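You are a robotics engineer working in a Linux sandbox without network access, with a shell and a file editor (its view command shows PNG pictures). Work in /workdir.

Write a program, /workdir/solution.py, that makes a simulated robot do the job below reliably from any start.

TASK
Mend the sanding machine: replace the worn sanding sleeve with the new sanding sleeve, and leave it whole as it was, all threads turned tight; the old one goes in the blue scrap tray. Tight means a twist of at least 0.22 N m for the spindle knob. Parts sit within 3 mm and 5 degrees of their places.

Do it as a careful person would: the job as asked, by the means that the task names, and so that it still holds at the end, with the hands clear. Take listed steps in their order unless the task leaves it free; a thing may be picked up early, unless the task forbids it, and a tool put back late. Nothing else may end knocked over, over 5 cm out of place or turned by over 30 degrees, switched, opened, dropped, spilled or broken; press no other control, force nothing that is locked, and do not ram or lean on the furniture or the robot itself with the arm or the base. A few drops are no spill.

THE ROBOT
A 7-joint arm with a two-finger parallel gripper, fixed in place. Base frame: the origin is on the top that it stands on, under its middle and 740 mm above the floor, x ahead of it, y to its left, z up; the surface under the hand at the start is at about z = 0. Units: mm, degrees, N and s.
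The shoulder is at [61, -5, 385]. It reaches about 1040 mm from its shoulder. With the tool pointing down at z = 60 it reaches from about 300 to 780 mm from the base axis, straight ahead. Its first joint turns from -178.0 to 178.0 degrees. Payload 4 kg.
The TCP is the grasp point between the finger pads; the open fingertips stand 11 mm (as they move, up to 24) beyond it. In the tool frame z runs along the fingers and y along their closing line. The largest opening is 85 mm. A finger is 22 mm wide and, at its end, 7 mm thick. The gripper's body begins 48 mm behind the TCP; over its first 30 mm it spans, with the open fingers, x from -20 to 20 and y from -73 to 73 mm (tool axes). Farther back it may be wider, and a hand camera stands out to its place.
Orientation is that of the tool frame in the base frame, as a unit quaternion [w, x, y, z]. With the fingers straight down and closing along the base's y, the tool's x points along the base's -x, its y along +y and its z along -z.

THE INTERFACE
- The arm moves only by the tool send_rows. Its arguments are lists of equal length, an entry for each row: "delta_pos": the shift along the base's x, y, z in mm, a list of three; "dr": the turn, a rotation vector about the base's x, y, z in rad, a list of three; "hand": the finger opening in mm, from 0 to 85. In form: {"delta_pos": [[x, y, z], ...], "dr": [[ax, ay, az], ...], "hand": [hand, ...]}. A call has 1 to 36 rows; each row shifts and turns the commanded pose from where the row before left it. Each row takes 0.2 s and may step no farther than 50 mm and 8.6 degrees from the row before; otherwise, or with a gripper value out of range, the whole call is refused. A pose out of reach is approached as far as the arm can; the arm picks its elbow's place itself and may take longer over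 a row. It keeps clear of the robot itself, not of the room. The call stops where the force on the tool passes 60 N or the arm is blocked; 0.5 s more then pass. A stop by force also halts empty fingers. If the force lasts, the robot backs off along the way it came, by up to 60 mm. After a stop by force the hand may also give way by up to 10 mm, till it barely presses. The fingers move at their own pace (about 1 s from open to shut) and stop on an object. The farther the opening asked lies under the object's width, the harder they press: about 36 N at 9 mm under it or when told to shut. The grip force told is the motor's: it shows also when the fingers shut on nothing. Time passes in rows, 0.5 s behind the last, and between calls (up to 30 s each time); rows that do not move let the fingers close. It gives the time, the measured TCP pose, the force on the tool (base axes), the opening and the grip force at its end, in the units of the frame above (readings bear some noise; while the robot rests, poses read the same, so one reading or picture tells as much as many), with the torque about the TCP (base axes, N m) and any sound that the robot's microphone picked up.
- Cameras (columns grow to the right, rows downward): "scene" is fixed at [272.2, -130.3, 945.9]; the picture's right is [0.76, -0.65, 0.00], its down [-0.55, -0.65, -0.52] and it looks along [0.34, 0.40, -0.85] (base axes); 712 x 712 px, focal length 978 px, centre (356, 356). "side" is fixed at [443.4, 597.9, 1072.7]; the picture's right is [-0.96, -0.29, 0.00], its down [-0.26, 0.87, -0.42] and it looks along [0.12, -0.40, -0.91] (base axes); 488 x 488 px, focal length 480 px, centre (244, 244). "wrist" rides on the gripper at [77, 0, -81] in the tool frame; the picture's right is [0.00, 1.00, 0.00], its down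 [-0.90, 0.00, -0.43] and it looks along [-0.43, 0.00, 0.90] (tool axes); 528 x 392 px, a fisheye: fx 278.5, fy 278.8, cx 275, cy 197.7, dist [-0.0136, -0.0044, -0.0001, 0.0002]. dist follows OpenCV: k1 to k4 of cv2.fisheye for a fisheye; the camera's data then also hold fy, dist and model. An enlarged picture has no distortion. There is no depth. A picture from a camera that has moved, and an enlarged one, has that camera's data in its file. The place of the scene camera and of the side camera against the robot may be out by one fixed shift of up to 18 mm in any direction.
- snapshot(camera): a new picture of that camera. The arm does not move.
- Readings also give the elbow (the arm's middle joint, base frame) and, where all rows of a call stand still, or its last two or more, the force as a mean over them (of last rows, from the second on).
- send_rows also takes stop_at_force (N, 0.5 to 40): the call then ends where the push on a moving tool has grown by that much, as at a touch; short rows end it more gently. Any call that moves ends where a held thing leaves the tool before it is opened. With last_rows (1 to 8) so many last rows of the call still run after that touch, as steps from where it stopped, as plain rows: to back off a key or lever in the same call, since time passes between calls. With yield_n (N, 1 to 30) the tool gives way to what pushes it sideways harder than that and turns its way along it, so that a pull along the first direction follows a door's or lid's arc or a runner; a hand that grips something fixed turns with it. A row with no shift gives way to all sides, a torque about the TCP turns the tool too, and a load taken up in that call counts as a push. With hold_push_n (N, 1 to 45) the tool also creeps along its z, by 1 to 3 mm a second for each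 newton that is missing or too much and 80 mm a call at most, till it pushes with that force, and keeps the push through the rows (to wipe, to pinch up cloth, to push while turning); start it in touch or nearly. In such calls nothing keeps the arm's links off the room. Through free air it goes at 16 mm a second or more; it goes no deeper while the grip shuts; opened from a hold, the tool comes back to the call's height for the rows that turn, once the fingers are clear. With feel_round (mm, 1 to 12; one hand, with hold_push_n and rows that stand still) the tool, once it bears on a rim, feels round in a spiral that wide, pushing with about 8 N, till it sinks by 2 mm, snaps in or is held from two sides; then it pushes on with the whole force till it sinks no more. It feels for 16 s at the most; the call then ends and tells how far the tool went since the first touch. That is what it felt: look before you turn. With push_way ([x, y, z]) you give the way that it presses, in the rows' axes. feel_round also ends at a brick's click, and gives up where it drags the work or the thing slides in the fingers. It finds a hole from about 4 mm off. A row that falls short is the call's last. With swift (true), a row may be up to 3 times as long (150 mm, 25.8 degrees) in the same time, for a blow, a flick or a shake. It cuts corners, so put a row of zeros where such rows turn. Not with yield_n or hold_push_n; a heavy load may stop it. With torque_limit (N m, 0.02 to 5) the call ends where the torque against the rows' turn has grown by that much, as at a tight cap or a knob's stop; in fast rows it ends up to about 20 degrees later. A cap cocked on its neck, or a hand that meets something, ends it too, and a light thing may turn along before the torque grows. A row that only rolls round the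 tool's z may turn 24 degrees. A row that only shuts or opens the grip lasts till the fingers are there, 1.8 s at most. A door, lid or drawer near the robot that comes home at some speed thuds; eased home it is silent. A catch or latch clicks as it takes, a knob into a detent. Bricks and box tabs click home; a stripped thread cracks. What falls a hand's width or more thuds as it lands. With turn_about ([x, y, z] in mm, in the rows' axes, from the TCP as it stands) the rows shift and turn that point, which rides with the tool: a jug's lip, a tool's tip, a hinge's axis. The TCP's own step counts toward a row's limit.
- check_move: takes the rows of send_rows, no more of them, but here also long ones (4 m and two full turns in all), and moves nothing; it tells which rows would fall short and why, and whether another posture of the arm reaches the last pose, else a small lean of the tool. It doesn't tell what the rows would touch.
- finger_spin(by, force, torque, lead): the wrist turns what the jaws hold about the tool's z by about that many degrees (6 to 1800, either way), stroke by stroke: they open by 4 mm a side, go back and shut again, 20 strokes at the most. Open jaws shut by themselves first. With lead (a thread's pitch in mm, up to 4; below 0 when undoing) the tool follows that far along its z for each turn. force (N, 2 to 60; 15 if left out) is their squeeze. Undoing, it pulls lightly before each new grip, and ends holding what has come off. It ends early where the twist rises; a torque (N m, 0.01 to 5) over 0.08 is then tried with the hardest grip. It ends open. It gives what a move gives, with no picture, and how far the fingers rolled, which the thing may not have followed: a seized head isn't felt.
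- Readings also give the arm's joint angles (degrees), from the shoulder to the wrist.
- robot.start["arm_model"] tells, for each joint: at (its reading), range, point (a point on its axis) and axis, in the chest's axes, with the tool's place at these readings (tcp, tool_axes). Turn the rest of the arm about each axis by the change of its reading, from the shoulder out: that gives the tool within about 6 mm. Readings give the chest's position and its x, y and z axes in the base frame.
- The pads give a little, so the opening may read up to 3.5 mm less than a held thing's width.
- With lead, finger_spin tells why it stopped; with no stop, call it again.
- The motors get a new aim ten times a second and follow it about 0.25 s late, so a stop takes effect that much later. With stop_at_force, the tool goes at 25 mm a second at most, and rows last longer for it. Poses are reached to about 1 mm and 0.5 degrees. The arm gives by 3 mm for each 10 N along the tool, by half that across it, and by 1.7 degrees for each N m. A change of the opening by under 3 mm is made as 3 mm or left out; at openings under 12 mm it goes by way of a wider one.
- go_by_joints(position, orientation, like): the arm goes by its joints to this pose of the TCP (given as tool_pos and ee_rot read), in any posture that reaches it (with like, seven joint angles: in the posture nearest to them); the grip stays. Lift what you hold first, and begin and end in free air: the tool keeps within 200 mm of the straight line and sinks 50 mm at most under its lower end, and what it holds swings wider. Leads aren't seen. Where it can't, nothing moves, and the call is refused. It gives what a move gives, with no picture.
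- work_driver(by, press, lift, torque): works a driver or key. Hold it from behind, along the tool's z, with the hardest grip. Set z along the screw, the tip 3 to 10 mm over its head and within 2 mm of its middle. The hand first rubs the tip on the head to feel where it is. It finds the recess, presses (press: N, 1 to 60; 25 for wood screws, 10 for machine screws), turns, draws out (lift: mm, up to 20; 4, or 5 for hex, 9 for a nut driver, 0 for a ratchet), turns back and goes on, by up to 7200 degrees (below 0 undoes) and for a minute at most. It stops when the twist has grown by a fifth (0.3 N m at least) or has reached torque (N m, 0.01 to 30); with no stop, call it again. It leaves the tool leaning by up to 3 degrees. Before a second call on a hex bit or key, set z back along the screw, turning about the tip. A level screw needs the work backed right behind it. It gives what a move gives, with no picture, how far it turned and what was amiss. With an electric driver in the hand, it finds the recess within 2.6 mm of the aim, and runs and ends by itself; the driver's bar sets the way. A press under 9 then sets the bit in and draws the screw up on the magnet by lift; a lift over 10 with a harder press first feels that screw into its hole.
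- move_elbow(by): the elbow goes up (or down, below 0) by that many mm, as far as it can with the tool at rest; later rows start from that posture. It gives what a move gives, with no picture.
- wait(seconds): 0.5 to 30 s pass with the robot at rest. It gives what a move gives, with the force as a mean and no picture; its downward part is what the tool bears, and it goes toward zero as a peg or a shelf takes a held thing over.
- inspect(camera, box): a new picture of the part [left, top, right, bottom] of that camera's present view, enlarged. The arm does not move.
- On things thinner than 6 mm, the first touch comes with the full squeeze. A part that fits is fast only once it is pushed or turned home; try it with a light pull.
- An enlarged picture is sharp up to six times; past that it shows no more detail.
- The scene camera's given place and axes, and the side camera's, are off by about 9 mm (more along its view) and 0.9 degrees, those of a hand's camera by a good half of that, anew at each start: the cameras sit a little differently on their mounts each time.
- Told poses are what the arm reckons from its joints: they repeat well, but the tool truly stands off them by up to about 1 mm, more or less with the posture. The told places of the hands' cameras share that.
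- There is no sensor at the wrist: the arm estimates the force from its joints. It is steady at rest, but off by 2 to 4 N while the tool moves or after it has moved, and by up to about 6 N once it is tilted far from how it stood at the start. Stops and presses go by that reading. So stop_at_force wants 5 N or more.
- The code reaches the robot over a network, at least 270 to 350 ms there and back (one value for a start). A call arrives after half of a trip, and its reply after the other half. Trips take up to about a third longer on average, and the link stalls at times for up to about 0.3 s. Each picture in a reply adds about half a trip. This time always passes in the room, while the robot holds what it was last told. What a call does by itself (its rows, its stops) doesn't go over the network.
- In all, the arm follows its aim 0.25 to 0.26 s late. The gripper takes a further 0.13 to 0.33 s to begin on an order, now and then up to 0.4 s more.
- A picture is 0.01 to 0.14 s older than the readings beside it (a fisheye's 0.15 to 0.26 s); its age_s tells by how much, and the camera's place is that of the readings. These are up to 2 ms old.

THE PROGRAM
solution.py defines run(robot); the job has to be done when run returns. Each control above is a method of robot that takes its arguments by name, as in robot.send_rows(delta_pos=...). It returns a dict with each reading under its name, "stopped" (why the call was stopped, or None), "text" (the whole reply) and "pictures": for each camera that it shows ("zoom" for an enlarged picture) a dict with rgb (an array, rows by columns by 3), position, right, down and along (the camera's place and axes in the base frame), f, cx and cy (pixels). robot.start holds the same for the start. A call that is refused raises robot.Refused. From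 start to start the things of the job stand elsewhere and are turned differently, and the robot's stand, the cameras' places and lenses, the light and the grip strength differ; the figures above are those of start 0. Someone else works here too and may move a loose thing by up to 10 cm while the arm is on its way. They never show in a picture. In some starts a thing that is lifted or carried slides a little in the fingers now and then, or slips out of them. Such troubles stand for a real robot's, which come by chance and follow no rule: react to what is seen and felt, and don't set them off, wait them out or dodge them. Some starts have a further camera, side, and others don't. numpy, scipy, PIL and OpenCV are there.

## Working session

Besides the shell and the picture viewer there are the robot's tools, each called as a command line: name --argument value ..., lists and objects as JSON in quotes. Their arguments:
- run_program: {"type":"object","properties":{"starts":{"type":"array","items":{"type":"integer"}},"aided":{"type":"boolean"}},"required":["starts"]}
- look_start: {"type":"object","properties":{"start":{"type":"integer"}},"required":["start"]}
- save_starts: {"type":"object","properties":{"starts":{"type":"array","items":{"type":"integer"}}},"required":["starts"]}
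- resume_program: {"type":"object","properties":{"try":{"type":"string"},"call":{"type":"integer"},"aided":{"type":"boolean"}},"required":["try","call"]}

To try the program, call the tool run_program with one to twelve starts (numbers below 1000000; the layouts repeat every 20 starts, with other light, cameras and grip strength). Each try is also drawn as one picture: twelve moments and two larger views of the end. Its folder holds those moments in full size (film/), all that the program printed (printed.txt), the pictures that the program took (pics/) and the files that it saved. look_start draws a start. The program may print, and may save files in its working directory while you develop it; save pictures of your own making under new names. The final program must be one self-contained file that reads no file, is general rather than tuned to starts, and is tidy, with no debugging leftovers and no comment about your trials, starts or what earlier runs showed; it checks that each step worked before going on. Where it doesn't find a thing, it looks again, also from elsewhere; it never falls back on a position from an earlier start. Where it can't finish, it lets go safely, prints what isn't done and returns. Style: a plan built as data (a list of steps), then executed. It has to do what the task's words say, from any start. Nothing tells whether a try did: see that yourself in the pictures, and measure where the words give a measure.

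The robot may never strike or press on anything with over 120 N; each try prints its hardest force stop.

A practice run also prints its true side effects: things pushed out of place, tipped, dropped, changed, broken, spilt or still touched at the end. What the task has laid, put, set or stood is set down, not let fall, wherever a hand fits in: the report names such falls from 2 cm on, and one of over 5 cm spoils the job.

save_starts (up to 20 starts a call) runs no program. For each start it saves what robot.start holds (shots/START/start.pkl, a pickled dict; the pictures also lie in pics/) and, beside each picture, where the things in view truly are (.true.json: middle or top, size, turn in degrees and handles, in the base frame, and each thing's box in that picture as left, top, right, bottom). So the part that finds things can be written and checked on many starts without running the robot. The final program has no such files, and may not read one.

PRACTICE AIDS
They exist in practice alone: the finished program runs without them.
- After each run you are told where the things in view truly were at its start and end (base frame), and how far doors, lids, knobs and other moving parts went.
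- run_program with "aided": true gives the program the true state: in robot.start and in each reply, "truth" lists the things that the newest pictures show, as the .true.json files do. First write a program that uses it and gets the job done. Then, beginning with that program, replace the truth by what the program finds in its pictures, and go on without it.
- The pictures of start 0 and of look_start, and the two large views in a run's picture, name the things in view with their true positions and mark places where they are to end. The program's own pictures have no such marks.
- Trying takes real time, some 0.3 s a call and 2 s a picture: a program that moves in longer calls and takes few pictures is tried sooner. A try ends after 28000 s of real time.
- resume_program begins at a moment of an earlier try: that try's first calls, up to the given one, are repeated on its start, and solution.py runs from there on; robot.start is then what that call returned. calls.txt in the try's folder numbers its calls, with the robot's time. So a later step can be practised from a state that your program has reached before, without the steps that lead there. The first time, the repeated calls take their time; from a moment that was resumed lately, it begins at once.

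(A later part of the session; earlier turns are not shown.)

View /tmp/m_scene0.png

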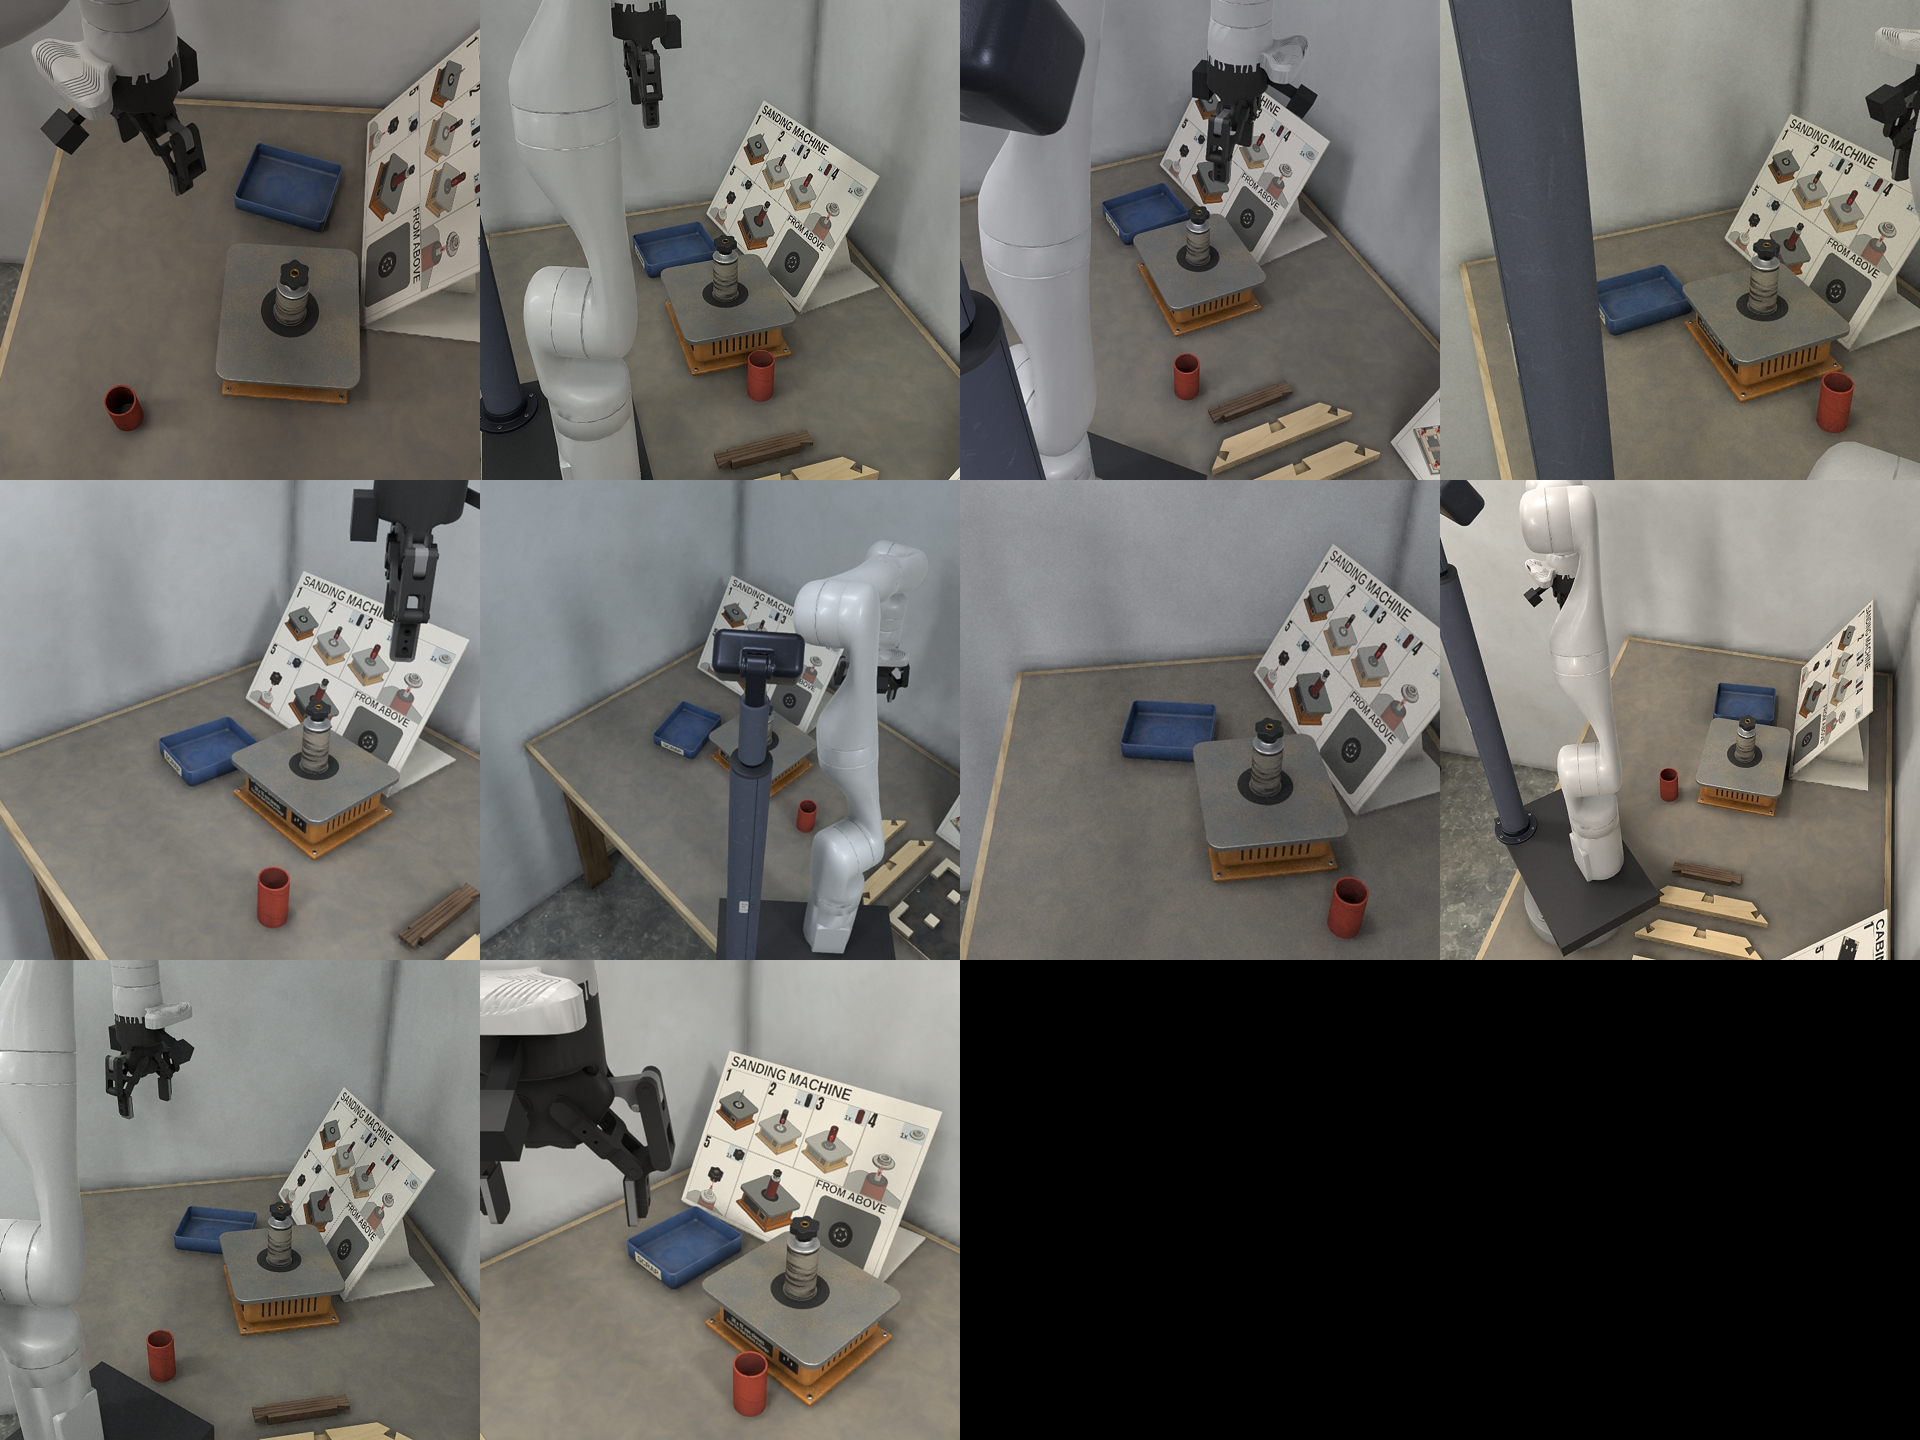

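View /tmp/m_scene1.png

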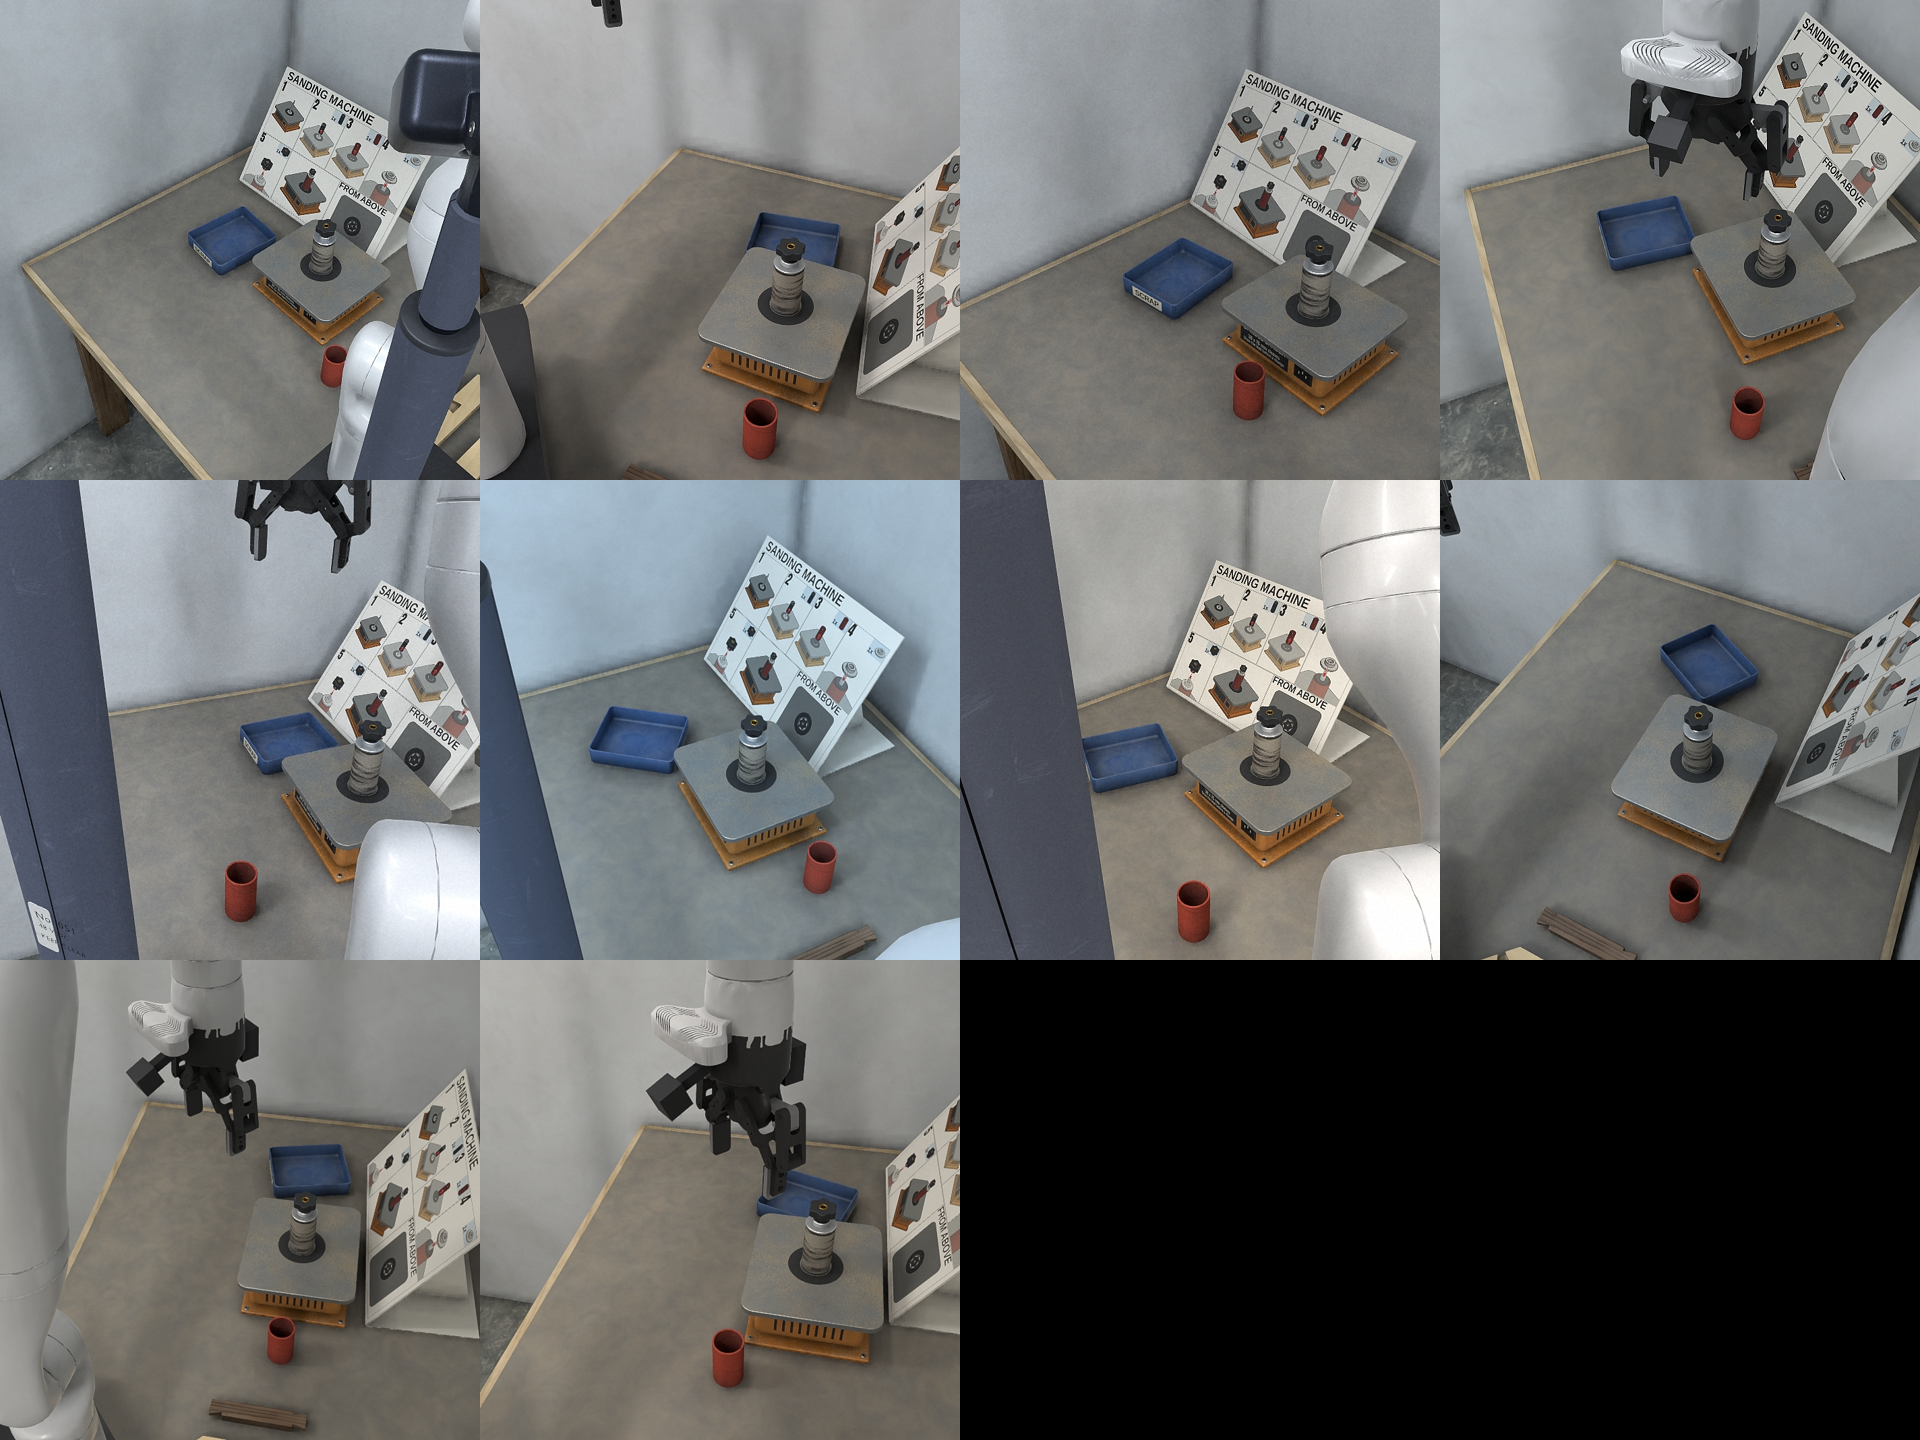

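View /tmp/m_wrist0.png

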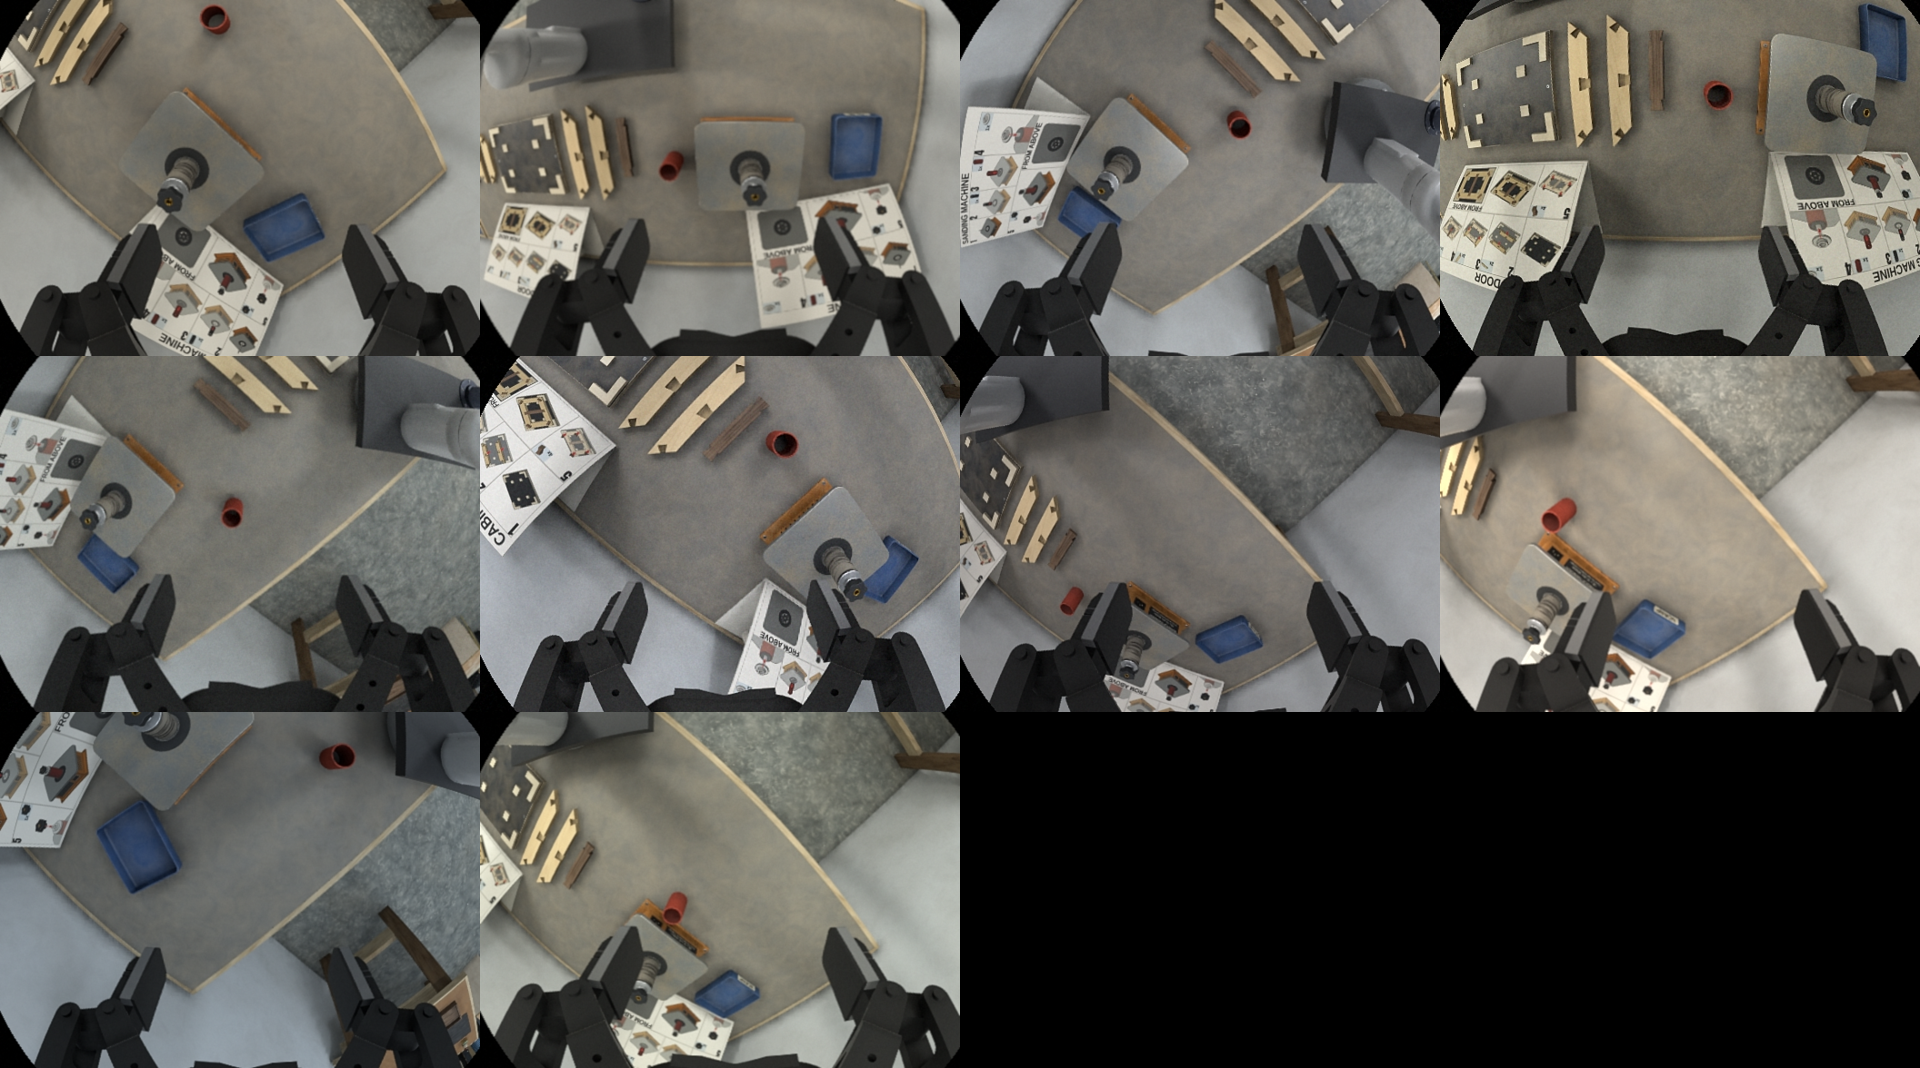

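```bash
mkdir -p /workdir/dev; cd /workdir; cat > dev/base.py <<'EOF'
import numpy as np, cv2, pickle, json
from scipy.spatial.transform import Rotation as Rot

def qrot(q):
    return Rot.from_quat([q[1], q[2], q[3], q[0]])

def down(yaw):
    """tool pointing down; yaw 0: tool x along base -x"""
    return Rot.from_euler('z', yaw, degrees=True) * qrot([0, 0, 1, 0])

class Arm:
    def __init__(self, robot):
        self.r = robot
        self.last = robot.start
        self.p = np.array(robot.start['tool_pos'], float)
        self.R = qrot(robot.start['ee_rot'])
        self.hand = 85.0
    def show(self, tag, o):
        print(tag, '|', o['text'].replace('\n', '; '))
    def rows(self, p=None, R=None, hand=None, step=45, rstep=8.0):
        p = self.p if p is None else np.array(p, float)
        R = self.R if R is None else R
        dp = p - self.p
        dr = (R * self.R.inv()).as_rotvec()
        n = int(max(1, np.ceil(np.linalg.norm(dp) / step), np.ceil(np.degrees(np.linalg.norm(dr)) / rstep)))
        h = self.hand if hand is None else hand
        return [list(dp / n)] * n, [list(dr / n)] * n, [h] * n, p, R
    def move(self, p=None, R=None, hand=None, step=45, rstep=8.0, still=0, **kw):
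        d, r, h, p, R = self.rows(p, R, hand, step, rstep)
        d = d + [[0, 0, 0]] * still; r = r + [[0, 0, 0]] * still; h = h + [h[-1]] * still
        for i in range(0, len(d), 36):
            o = self.r.send_rows(delta_pos=d[i:i+36], dr=r[i:i+36], hand=h[i:i+36], **kw)
            if o['stopped']: break
        self.hand = h[-1]
        self.last = o
        if o['stopped']:
            self.sync(o)
        else:
            self.p, self.R = p, R
        return o
    def sync(self, o):
        self.last = o
        self.p = np.array(o['tool_pos'], float); self.R = qrot(o['ee_rot'])

def truth(o, name):
    for t in o['truth'] if isinstance(o['truth'], list) else o['truth']['things']:
        if t['name'] == name: return t
EOF
cat > dev/e1.py <<'EOF'
def run(robot):
    a = Arm(robot)
    print(robot.start['truth'])
    print([m for m in dir(robot) if not m.startswith('_')])
    o = robot.inspect(camera='scene', box=[300, 120, 712, 500]); a.show('insp', o)
    print({k: {x: (y if x != 'rgb' else y.shape) for x, y in v.items()} for k, v in o['pictures'].items()})
    o = robot.inspect(camera='scene', box=[400, 360, 560, 520])
    k = np.array(truth(robot.start, 'spindle knob')['centre'])
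    yaw = truth(robot.start, 'spindle knob')['yaw']
    o = a.move([k[0], k[1], 400], down(15)); a.show('m', o)
    print(list(o['pictures']), [x for x in o])
    o = a.move([k[0], k[1], 260], down(15)); a.show('m', o)
    o = robot.snapshot(camera='wrist')
    o = robot.inspect(camera='wrist', box=[200, 100, 350, 250]); a.show('insp', o)
    print({k: {x: (y if x != 'rgb' else y.shape) for x, y in v.items()} for k, v in o['pictures'].items()})
    o = a.move([k[0], k[1], 215], down(15)); a.show('m', o)
    o = robot.inspect(camera='wrist', box=[175, 130, 375, 330]); a.show('insp', o)
    o = a.move([k[0], k[1], 400], down(15)); a.show('m', o)
EOF
cat dev/base.py dev/e1.py > solution.py
```

```text
(no output)
```

run_program --starts '[9]' --aided true

```text
start 9: the program ran to its end; ended at 12 s after 9 calls; force stops 0; side effects: none; picture: runs/002_start9/film.png
truly, at the start (base frame, mm): new sanding sleeve middle [495.0, 232.0, 38.0], turned 52.0 degrees; clamping washer middle [629.0, 163.0, 170.0], turned -135.0 degrees; spindle knob middle [629.0, 163.0, 187.0], turned -135.0 degrees; worn sanding sleeve middle [629.0, 163.0, 124.0], turned -135.0 degrees; bobbin scrap top [811.0, 347.0, 4.0], turned -135.0 degrees
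truly, at the end (base frame, mm): new sanding sleeve middle [495.0, 232.0, 38.0], turned 52.0 degrees; clamping washer middle [629.0, 163.0, 170.0], turned -135.0 degrees; spindle knob middle [629.0, 163.0, 187.0], turned -135.0 degrees; worn sanding sleeve middle [629.0, 163.0, 124.0], turned -135.0 degrees; bobbin scrap top [811.0, 347.0, 4.0], turned -135.0 degrees; sanding machine leaflet middle [920.0, 145.0, 133.0], turned -128.0 degrees
array([ 0.0326, -0.9995,  0.    ]), 'down': array([-0.5548, -0.0181, -0.8318]), 'along': array([ 0.8314,  0.0271, -0.5551]), 'f': 1619.1, 'cx': 96.8, 'cy': 435.5, 'age_s': 0.032, 'rgb': (712, 712, 3)}}
m | time_s: 4.2; tool_pos: [627.9, 163.1, 399.7]; ee_rot: [0.001, -0.131, 0.991, 0.001]; ft_force: [0.5, 0.8, -0.7]; moment: [-0.15, 0.13, 0.06]; opening: 85.1; grasp_force: 0.1; joint angles: [11.4, 41.6, -11.5, 47.4, 7.6, 91.4, 175.2]; elbow: [334.0, 49.9, 699.8]; joints allow a turn about the tool's z of: [360.0, 0.0]; chest position: [-0.2, 0.0, 384.7]; chest axes: [[1.0, 0.0, 0.0], [0.0, 1.0, 0.0], [0.0, 0.0, 1.0]]
[] ['stopped', 'text', 'time_s', 'tool_pos', 'ee_rot', 'ft_force', 'moment', 'opening', 'grasp_force', 'joint angles', 'elbow', "joints allow a turn about the tool's z of", 'chest position', 'chest axes', 'truth', 'pictures']
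m | time_s: 6.5; tool_pos: [628.9, 163.2, 260.3]; ee_rot: [0.001, -0.131, 0.991, 0.001]; ft_force: [0.8, -0.5, -1.0]; moment: [0.09, 0.11, 0.08]; opening: 85.1; grasp_force: 0.1; joint angles: [6.9, 46.7, -19.0, 65.3, 14.5, 70.1, 169.9]; elbow: [363.1, 30.9, 675.2]; joints allow a turn about the tool's z of: [360.0, -20.0]; chest position: [-0.2, 0.0, 384.7]; chest axes: [[1.0, 0.0, 0.0], [0.0, 1.0, 0.0], [0.0, 0.0, 1.0]]
insp | 3.28 times; it has an f, cx and cy of its own
{'zoom': {'position': array([554.9, 143. , 341.7]), 'right': array([-2.622e-01,  9.650e-01,  2.000e-04]), 'down': array([0.8708, 0.2366, 0.4309]), 'along': array([ 0.4157,  0.1132, -0.9024]), 'f': 912.2, 'cx': 263.8, 'cy': 346.4, 'age_s': 0.192, 'rgb': (528, 528, 3)}}
m | time_s: 8.6; tool_pos: [628.6, 162.6, 215.7]; ee_rot: [0.0, -0.131, 0.991, 0.0]; ft_force: [0.1, -0.3, -0.1]; moment: [0.24, -0.1, -0.01]; opening: 85.1; grasp_force: 0.1; joint angles: [6.7, 49.4, -18.7, 68.8, 15.6, 64.2, 169.0]; elbow: [376.8, 32.0, 659.9]; joints allow a turn about the tool's z of: [360.0, -20.0]; chest position: [-0.2, 0.0, 384.7]; chest axes: [[1.0, 0.0, 0.0], [0.0, 1.0, 0.0], [0.0, 0.0, 1.0]]
insp | 2.30 times; it has an f, cx and cy of its own
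m | time_s: 11.6; tool_pos: [629.1, 163.2, 399.2]; ee_rot: [0.0, -0.131, 0.991, 0.001]; ft_force: [1.0, 0.5, 0.4]; moment: [-0.01, 0.09, 0.11]; opening: 85.1; grasp_force: 0.1; joint angles: [7.9, 42.9, -21.2, 46.7, 14.2, 92.3, 171.9]; elbow: [342.9, 33.0, 694.9]; joints allow a turn about the tool's z of: [360.0, -10.0]; chest position: [-0.2, 0.0, 384.7]; chest axes: [[1.0, 0.0, 0.0], [0.0, 1.0, 0.0], [0.0, 0.0, 1.0]]
```

```bash
cd /workdir; ls -R runs/002_start9; head -c 2500 runs/002_start9/printed.txt; cat runs/002_start9/calls.txt; python3 -c "
from PIL import Image
import glob
fs=sorted(glob.glob('/workdir/runs/002_start9/pics/*.png'))
print(fs)
"
```

```text
runs/002_start9:
calls.txt
film
film.png
pics
printed.txt
solution.py

runs/002_start9/film:
00_0s.png
01_0s.png
02_7s.png
03_7s.png
04_7s.png
05_7s.png
06_12s.png
07_12s.png
08_12s.png
09_12s.png
10_12s.png
11_12s.png

runs/002_start9/pics:
000_scene.json
000_scene.png
000_side.json
000_side.png
000_wrist.json
000_wrist.png
001_zoom.json
001_zoom.png
002_zoom.json
002_zoom.png
006_wrist.json
006_wrist.png
007_zoom.json
007_zoom.png
009_zoom.json
009_zoom.png
[{'name': 'new sanding sleeve', 'centre': [495.0, 232.0, 38.0], 'size': [44.0, 44.0, 76.0], 'yaw': 52.0, 'tilt': 0, 'foot_top_z': [0.0, 76.0]}, {'name': 'clamping washer', 'centre': [629.0, 163.0, 170.0], 'size': [44.0, 44.0, 12.0], 'yaw': -135.0, 'tilt': 0, 'foot_top_z': [164.0, 176.0]}, {'name': 'spindle knob', 'centre': [629.0, 163.0, 187.0], 'size': [41.0, 36.0, 22.0], 'yaw': -135.0, 'tilt': 0, 'foot_top_z': [176.0, 198.0]}, {'name': 'worn sanding sleeve', 'centre': [629.0, 163.0, 124.0], 'size': [44.0, 44.0, 76.0], 'yaw': -135.0, 'tilt': 0, 'foot_top_z': [86.0, 162.0]}, {'name': 'bobbin scrap', 'top': [811.0, 347.0, 4.0], 'size': [124.0, 154.0],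 'yaw': -135.0}]
['Refused', 'start']
insp | 1.73 times; it has an f, cx and cy of its own
{'zoom': {'position': array([-52.9, 239.3, 688.9]), 'right': array([ 0.0326, -0.9995,  0.    ]), 'down': array([-0.5548, -0.0181, -0.8318]), 'along': array([ 0.8314,  0.0271, -0.5551]), 'f': 1619.1, 'cx': 96.8, 'cy': 435.5, 'age_s': 0.032, 'rgb': (712, 712, 3)}}
m | time_s: 4.2; tool_pos: [627.9, 163.1, 399.7]; ee_rot: [0.001, -0.131, 0.991, 0.001]; ft_force: [0.5, 0.8, -0.7]; moment: [-0.15, 0.13, 0.06]; opening: 85.1; grasp_force: 0.1; joint angles: [11.4, 41.6, -11.5, 47.4, 7.6, 91.4, 175.2]; elbow: [334.0, 49.9, 699.8]; joints allow a turn about the tool's z of: [360.0, 0.0]; chest position: [-0.2, 0.0, 384.7]; chest axes: [[1.0, 0.0, 0.0], [0.0, 1.0, 0.0], [0.0, 0.0, 1.0]]
[] ['stopped', 'text', 'time_s', 'tool_pos', 'ee_rot', 'ft_force', 'moment', 'opening', 'grasp_force', 'joint angles', 'elbow', "joints allow a turn about the tool's z of", 'chest position', 'chest axes', 'truth', 'pictures']
m | time_s: 6.5; tool_pos: [628.9, 163.2, 260.3]; ee_rot: [0.001, -0.131, 0.991, 0.001]; ft_force: [0.8, -0.5, -1.0]; moment: [0.09, 0.11, 0.08]; opening: 85.1; grasp_force: 0.1; joint angles: [6.9, 46.7, -19.0, 65.3, 14.5, 70.1, 169.9]; elbow: [363.1, 30.9, 675.2]; joints allow a turn about the tool's z of: [360.0, -20.0]; chest position: [-0.2, 0.0, 384.7]; chest axes: [[1.0, 0.0, 0.0], [0.0, 1.0, 0.0], [0.0, 0.0, 1.0]]
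insp | 3.28 times; it has an f, cx and cy of its own
{'zoom': {'position': array([554.9, 143. , 341.7]), 'right': array([-2.622e-01,  9.650e-01,  2.000e-04]), 'down': array([0.8708, 0.2366, 0.4309]), 'along': array([ 0.4157,  0.1132, -0.9024]), 'f': 912.2, 'cx': 263.8, 'cy': 346.4, 'age_s': 0.192, 'rgb': (528, 528, 3)}}
m | time_s: 8.6; tool_pos: [628.6, 162.6, 215.7]; ee_rot: [0.0, -0.131, 0.991, 0.0]; ft_fo1 0.2 s inspect
2 0.6 s inspect
3 4.2 s send_rows
4 6.5 s send_rows
5 6.8 s snapshot
6 7.3 s inspect
7 8.6 s send_rows
8 8.9 s inspect
9 11.6 s send_rows
['/workdir/runs/002_start9/pics/000_scene.png', '/workdir/runs/002_start9/pics/000_side.png', '/workdir/runs/002_start9/pics/000_wrist.png', '/workdir/runs/002_start9/pics/001_zoom.png', '/workdir/runs/002_start9/pics/002_zoom.png', '/workdir/runs/002_start9/pics/006_wrist.png', '/workdir/runs/002_start9/pics/007_zoom.png', '/workdir/runs/002_start9/pics/009_zoom.png']
```

```bash
cd /workdir; cat > dev/mont.py <<'EOF'
import sys
from PIL import Image, ImageDraw
def mont(files, out, cols=3, size=520):
    rows=(len(files)+cols-1)//cols
    im=Image.new('RGB',(cols*size,rows*size))
    for i,f in enumerate(files):
        a=Image.open(f).convert('RGB'); s=size/max(a.size)
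        a=a.resize((int(a.size[0]*s),int(a.size[1]*s)),Image.LANCZOS)
        ImageDraw.Draw(a).text((3,3),'/'.join(f.split('/')[-3:]),fill=(255,255,0))
        im.paste(a,((i%cols)*size,(i//cols)*size))
    im.save(out)
if __name__=='__main__':
    mont(sys.argv[4:],sys.argv[1],int(sys.argv[2]),int(sys.argv[3]))
EOF
P=runs/002_start9/pics; python3 dev/mont.py /tmp/a.png 2 712 $P/001_zoom.png $P/002_zoom.png $P/007_zoom.png $P/009_zoom.png
```

```text
(no output)
```

View /tmp/a.png

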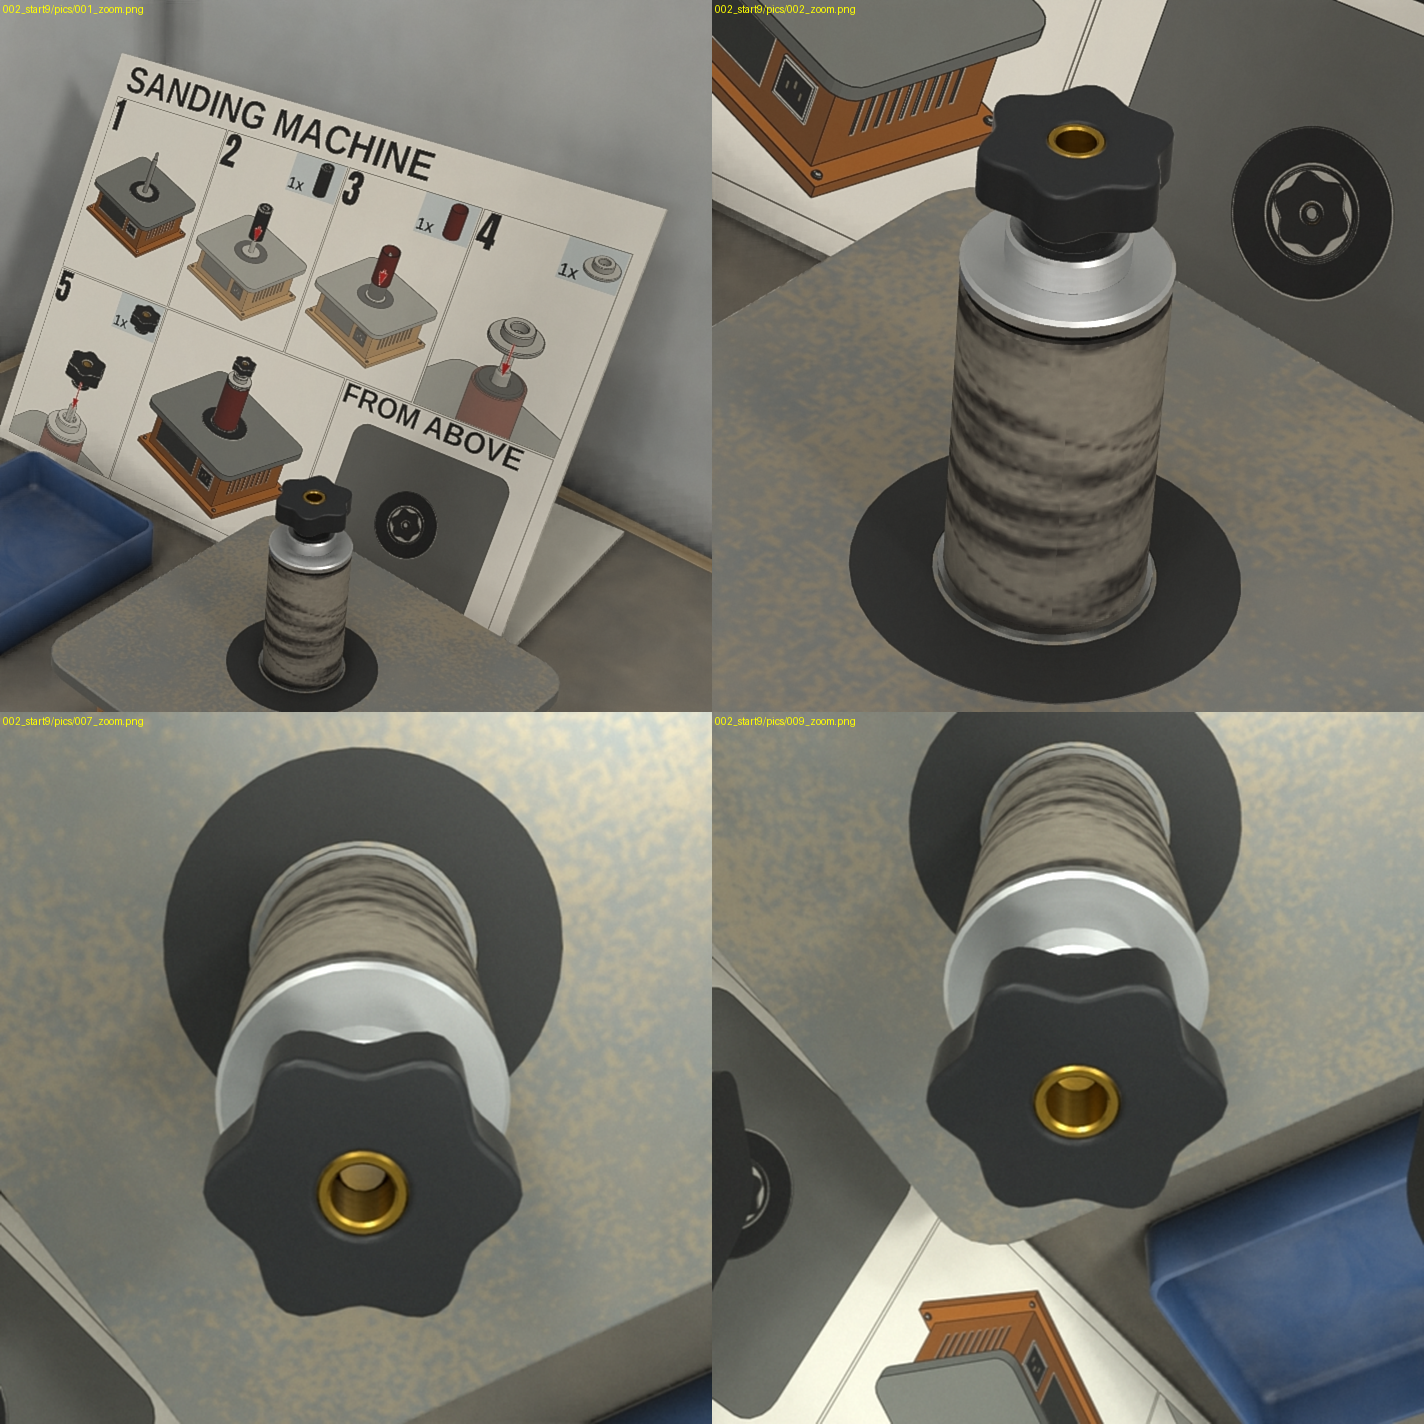

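```bash
cd /workdir; python3 - <<'EOF'
import json,numpy as np
for s in range(20):
    T={t['name']:t for t in json.load(open(f'shots/{s}/pics/000_side.true.json'))['things']}
    k=np.array(T['spindle knob']['centre'][:2]); y=np.radians(T['spindle knob']['yaw'])
    M=np.array([[np.cos(y),np.sin(y)],[-np.sin(y),np.cos(y)]])
    tr=np.array(T['bobbin scrap']['top'][:2]); n=np.array(T['new sanding sleeve']['centre'][:2])
    print(s,'r',round(np.hypot(*k)),round(np.hypot(*tr)),round(np.hypot(*n)),'base',(M@-k).round(),'tray',(M@(tr-k)).round(),(T['bobbin scrap']['yaw']-np.degrees(y)+180)%360-180,'new',(M@(n-k)).round())
EOF
cat >> dev/base.py <<'EOF'

def brief(tag, o):
    t = o['text']
    keep = [l for l in t.split('\n') if not l.startswith(('chest', 'elbow', 'joints allow', 'ee_rot'))]
    print(tag, '|', '; '.join(keep).replace('tool_pos', 'p').replace('ft_force', 'F').replace('joint angles', 'q').replace('grasp_force', 'g').replace('opening', 'o').replace('time_s', 't').replace('moment', 'M'))

def tr(o, *names):
    for t in o['truth']:
        if any(n in t['name'] for n in names):
            print('   T', t['name'], t.get('centre'), t.get('yaw'), t.get('tilt'))

def quat(R):
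    x, y, z, w = R.as_quat()
    return [float(w), float(x), float(y), float(z)]

def zoom_at(robot, cam, P, half):
    """cam: a picture dict of the wrist camera's lens; P in camera coords"""
    th = np.arctan2(np.hypot(P[0], P[1]), P[2]); k = cam['dist']
    thd = th * (1 + k[0]*th**2 + k[1]*th**4 + k[2]*th**6 + k[3]*th**8)
    r = np.hypot(P[0], P[1]) + 1e-9
    u = cam['cx'] + cam['f'] * thd * P[0] / r; v = cam['cy'] + cam['fy'] * thd * P[1] / r
    return robot.inspect(camera='wrist', box=[int(u-half), int(v-half), int(u+half), int(v+half)])
EOF
cat > dev/e2.py <<'EOF'
def run(robot):
    a = Arm(robot)
    k = np.array(truth(robot.start, 'spindle knob')['centre'])
    ky = truth(robot.start, 'spindle knob')['yaw']
    az = np.degrees(np.arctan2(k[1], k[0]))
    yaw = ky + 60 * round((az + 180 - ky) / 60)
    o = robot.go_by_joints(position=[k[0], k[1], 340], orientation=quat(down(yaw)), like=[az, 35, 0, 65, 0, 80, 0]); brief('gbj', o)
    a.sync(o); a.R = down(yaw)
    o = a.move([k[0], k[1], 240], hand=60); brief('m', o)
    o = robot.snapshot(camera='wrist')
    o = a.move([k[0], k[1], 203], still=2); brief('m', o)
    o = robot.snapshot(camera='wrist')
    for i in range(4):
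        o = robot.finger_spin(by=-720, force=30, lead=-1.25); brief('spin', o)
        o2 = robot.inspect(camera='scene', box=[400, 360, 560, 520]); 
        o2 = robot.snapshot(camera='wrist'); tr(o2, 'knob', 'washer')
        if o['grasp_force'] > 3: break
    a.sync(o); a.hand = 20
EOF
cat dev/base.py dev/e2.py > solution.py
```

```text
0 r 607 843 379 base [ 510. -330.] tray [-269.   -9.] -15.0 new [ 146. -224.]
1 r 488 693 387 base [ 360. -330.] tray [-266.  -33.] 5.0 new [172.   8.]
2 r 567 766 319 base [ 460. -330.] tray [-241.  -23.] 6.0 new [ 223. -118.]
3 r 650 772 505 base [ 560. -330.] tray [-189. -145.] 3.0 new [188.  12.]
4 r 671 858 468 base [ 610. -279.] tray [-218.  -59.] -6.0 new [ 147. -209.]
5 r 607 760 389 base [ 510. -330.] tray [-209.  -81.] 19.0 new [221. -69.]
6 r 694 858 581 base [ 610. -330.] tray [-224. -129.] -12.0 new [192.  74.]
7 r 497 692 337 base [ 410. -280.] tray [-237.  -33.] 4.0 new [  94. -163.]
8 r 526 674 258 base [ 410. -330.] tray [-219.  -89.] -21.0 new [ 170. -235.]
9 r 650 882 547 base [ 560. -330.] tray [-259.   -1.] 0.0 new [  46. -144.]
10 r 496 678 286 base [ 410. -280.] tray [-226.  -46.] -4.0 new [ 167. -129.]
11 r 497 666 386 base [ 410. -280.] tray [-216.  -55.] 9.0 new [183.  32.]
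12 r 582 809 503 base [ 511. -280.] tray [-264.  -48.] 7.0 new [  23. -158.]
13 r 650 794 415 base [ 560. -330.] tray [-211. -140.] -5.0 new [ 194. -134.]
14 r 538 739 361 base [ 460. -280.] tray [-233.  -23.] 1.0 new [ 100. -242.]
15 r 650 816 519 base [ 560. -330.] tray [-227. -115.] -37.0 new [181.  25.]
16 r 567 728 348 base [ 460. -330.] tray [-238. -124.] -17.0 new [ 125. -238.]
17 r 582 784 475 base [ 511. -280.] tray [-250.  -92.] -32.0 new [192.  71.]
18 r 582 827 431 base [ 511. -280.] tray [-272.  -13.] 14.0 new [173. -12.]
19 r 650 849 459 base [ 560. -330.] tray [-233.  -26.] -17.0 new [ 161. -104.]
```

run_program --starts '[9]' --aided true

```text
start 9: the program ran to its end; ended at 248 s after 17 calls; force stops 0; side effects: bobbin knob is still touched; picture: runs/003_start9/film.png
truly, at the start (base frame, mm): new sanding sleeve middle [495.0, 232.0, 38.0], turned 52.0 degrees; clamping washer middle [629.0, 163.0, 170.0], turned -135.0 degrees; spindle knob middle [629.0, 163.0, 187.0], turned -135.0 degrees; worn sanding sleeve middle [629.0, 163.0, 124.0], turned -135.0 degrees; bobbin scrap top [811.0, 347.0, 4.0], turned -135.0 degrees
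truly, at the end (base frame, mm): rubber drum middle [629.0, 163.0, 125.0], turned -135.0 degrees; new sanding sleeve middle [495.0, 232.0, 38.0], turned 52.0 degrees; clamping washer middle [629.0, 163.0, 170.0], turned -135.0 degrees; spindle knob middle [629.0, 162.0, 200.0], turned 85.0 degrees; worn sanding sleeve middle [629.0, 163.0, 124.0], turned -135.0 degrees; bobbin scrap top [811.0, 347.0, 4.0], turned -135.0 degrees; sanding machine leaflet middle [920.0, 145.0, 133.0], turned -128.0 degrees; blue scrap tray middle [811.0, 347.0, 18.0], turned -135.0 degrees; walnut cross rail middle [400.0, -25.0, 9.0], turned -45.0 degrees; long maple rail middle [361.0, -85.0, 9.0], turned -45.0 degrees
gbj | t: 8.2; p: [629.5, 162.8, 340.1]; F: [1.1, 1.2, -0.5]; M: [-0.17, 0.23, -0.03]; o: 85.1; g: 0.1; q: [25.5, 42.5, 21.9, 57.5, -14.9, 82.2, -21.9]
m | t: 9.6; p: [628.3, 163.5, 240.0]; F: [0.5, -0.1, 0.5]; M: [0.15, 0.06, 0.01]; o: 60.5; g: 0.1; q: [25.7, 46.8, 20.2, 68.2, -16.0, 67.5, -20.3]
m | t: 11.5; p: [627.8, 163.5, 202.5]; F: [1.2, -1.1, -0.4]; mean force: [1.31, -0.63, -0.86]; M: [0.2, 0.28, 0.03]; o: 60.5; g: 0.1; q: [25.6, 49.2, 19.4, 70.9, -16.6, 62.6, -19.7]
spin | t: 74.5; p: [629.4, 162.4, 205.7]; F: [0.7, -0.2, 0.7]; mean force: [0.65, -0.25, 0.65]; M: [0.13, 0.15, 0.0]; o: 52.4; g: 0.0; q: [1.0, 52.9, -32.0, 68.6, 27.9, 66.1, 131.2]; fingers rolled: -720.0; strokes: 5
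   T clamping washer [629.0, 163.0, 170.0] -135.0 0
   T spindle knob [629.0, 163.0, 189.0] -135.0 0
spin | t: 148.9; p: [629.5, 162.0, 208.2]; F: [1.3, -0.4, 0.1]; mean force: [1.2, -0.34, 0.13]; M: [-0.07, 0.25, 0.05]; o: 52.4; g: 0.1; q: [-0.5, 52.5, -34.6, 70.4, 30.3, 64.7, 129.5]; fingers rolled: -720.0; strokes: 5
   T clamping washer [629.0, 163.0, 170.0] -135.0 0
   T spindle knob [629.0, 163.0, 192.0] -135.0 0
spin | t: 225.3; p: [629.5, 162.1, 210.9]; F: [0.2, -0.7, 0.1]; mean force: [0.18, -0.77, 0.03]; M: [0.1, 0.16, -0.07]; o: 52.4; g: 0.1; q: [-1.3, 52.8, -36.1, 69.8, 30.9, 65.6, 129.4]; fingers rolled: -720.0; strokes: 5
   T clamping washer [629.0, 163.0, 170.0] -135.0 0
   T spindle knob [629.0, 163.0, 194.0] -135.0 0
spin | t: 247.3; p: [628.5, 161.4, 216.2]; F: [0.8, -2.3, -1.8]; M: [0.33, 0.13, -0.03]; o: 35.3; g: 31.8; q: [-4.7, 55.0, -44.9, 69.4, 38.2, 69.2, 164.9]; fingers rolled: -220.0; strokes: 2; stopped: it has come off its thread and is still held
   T clamping washer [629.0, 163.0, 170.0] -135.0 0
   T spindle knob [629.0, 162.0, 200.0] 85.0 2
```

```bash
cd /workdir; P=runs/003_start9/pics; ls $P/*.png | xargs -n1 basename | tr '\n' ' '; ls -la --time-style=full-iso runs/003_start9 | head; python3 dev/mont.py /tmp/a.png 2 600 $(ls $P/*wrist.png | sed -n '2p;3p;$p') $(ls $P/*zoom.png | tail -1)
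```

```text
000_scene.png 000_side.png 000_wrist.png 004_wrist.png 006_wrist.png 009_zoom.png 010_wrist.png 013_zoom.png 014_wrist.png 017_zoom.png 018_wrist.png 021_zoom.png 022_wrist.png total 964
drwxr-xr-x 4 agent agent   4096 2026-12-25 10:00:42.382887516 +0000 .
drwxr-xr-x 4 agent agent   4096 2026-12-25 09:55:21.486875787 +0000 ..
-rw-r--r-- 1 agent agent    334 1970-01-01 00:00:00.000000000 +0000 calls.txt
drwxr-xr-x 2 agent agent   4096 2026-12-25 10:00:42.370887515 +0000 film
-rw-r--r-- 1 agent agent 957063 1970-01-01 00:00:00.000000000 +0000 film.png
drwxr-xr-x 2 agent agent   4096 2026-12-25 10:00:16.083525178 +0000 pics
-rw-r--r-- 1 agent agent   1788 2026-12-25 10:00:16.090886555 +0000 printed.txt
-rw-r--r-- 1 agent agent   3894 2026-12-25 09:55:21.492699827 +0000 solution.py
```

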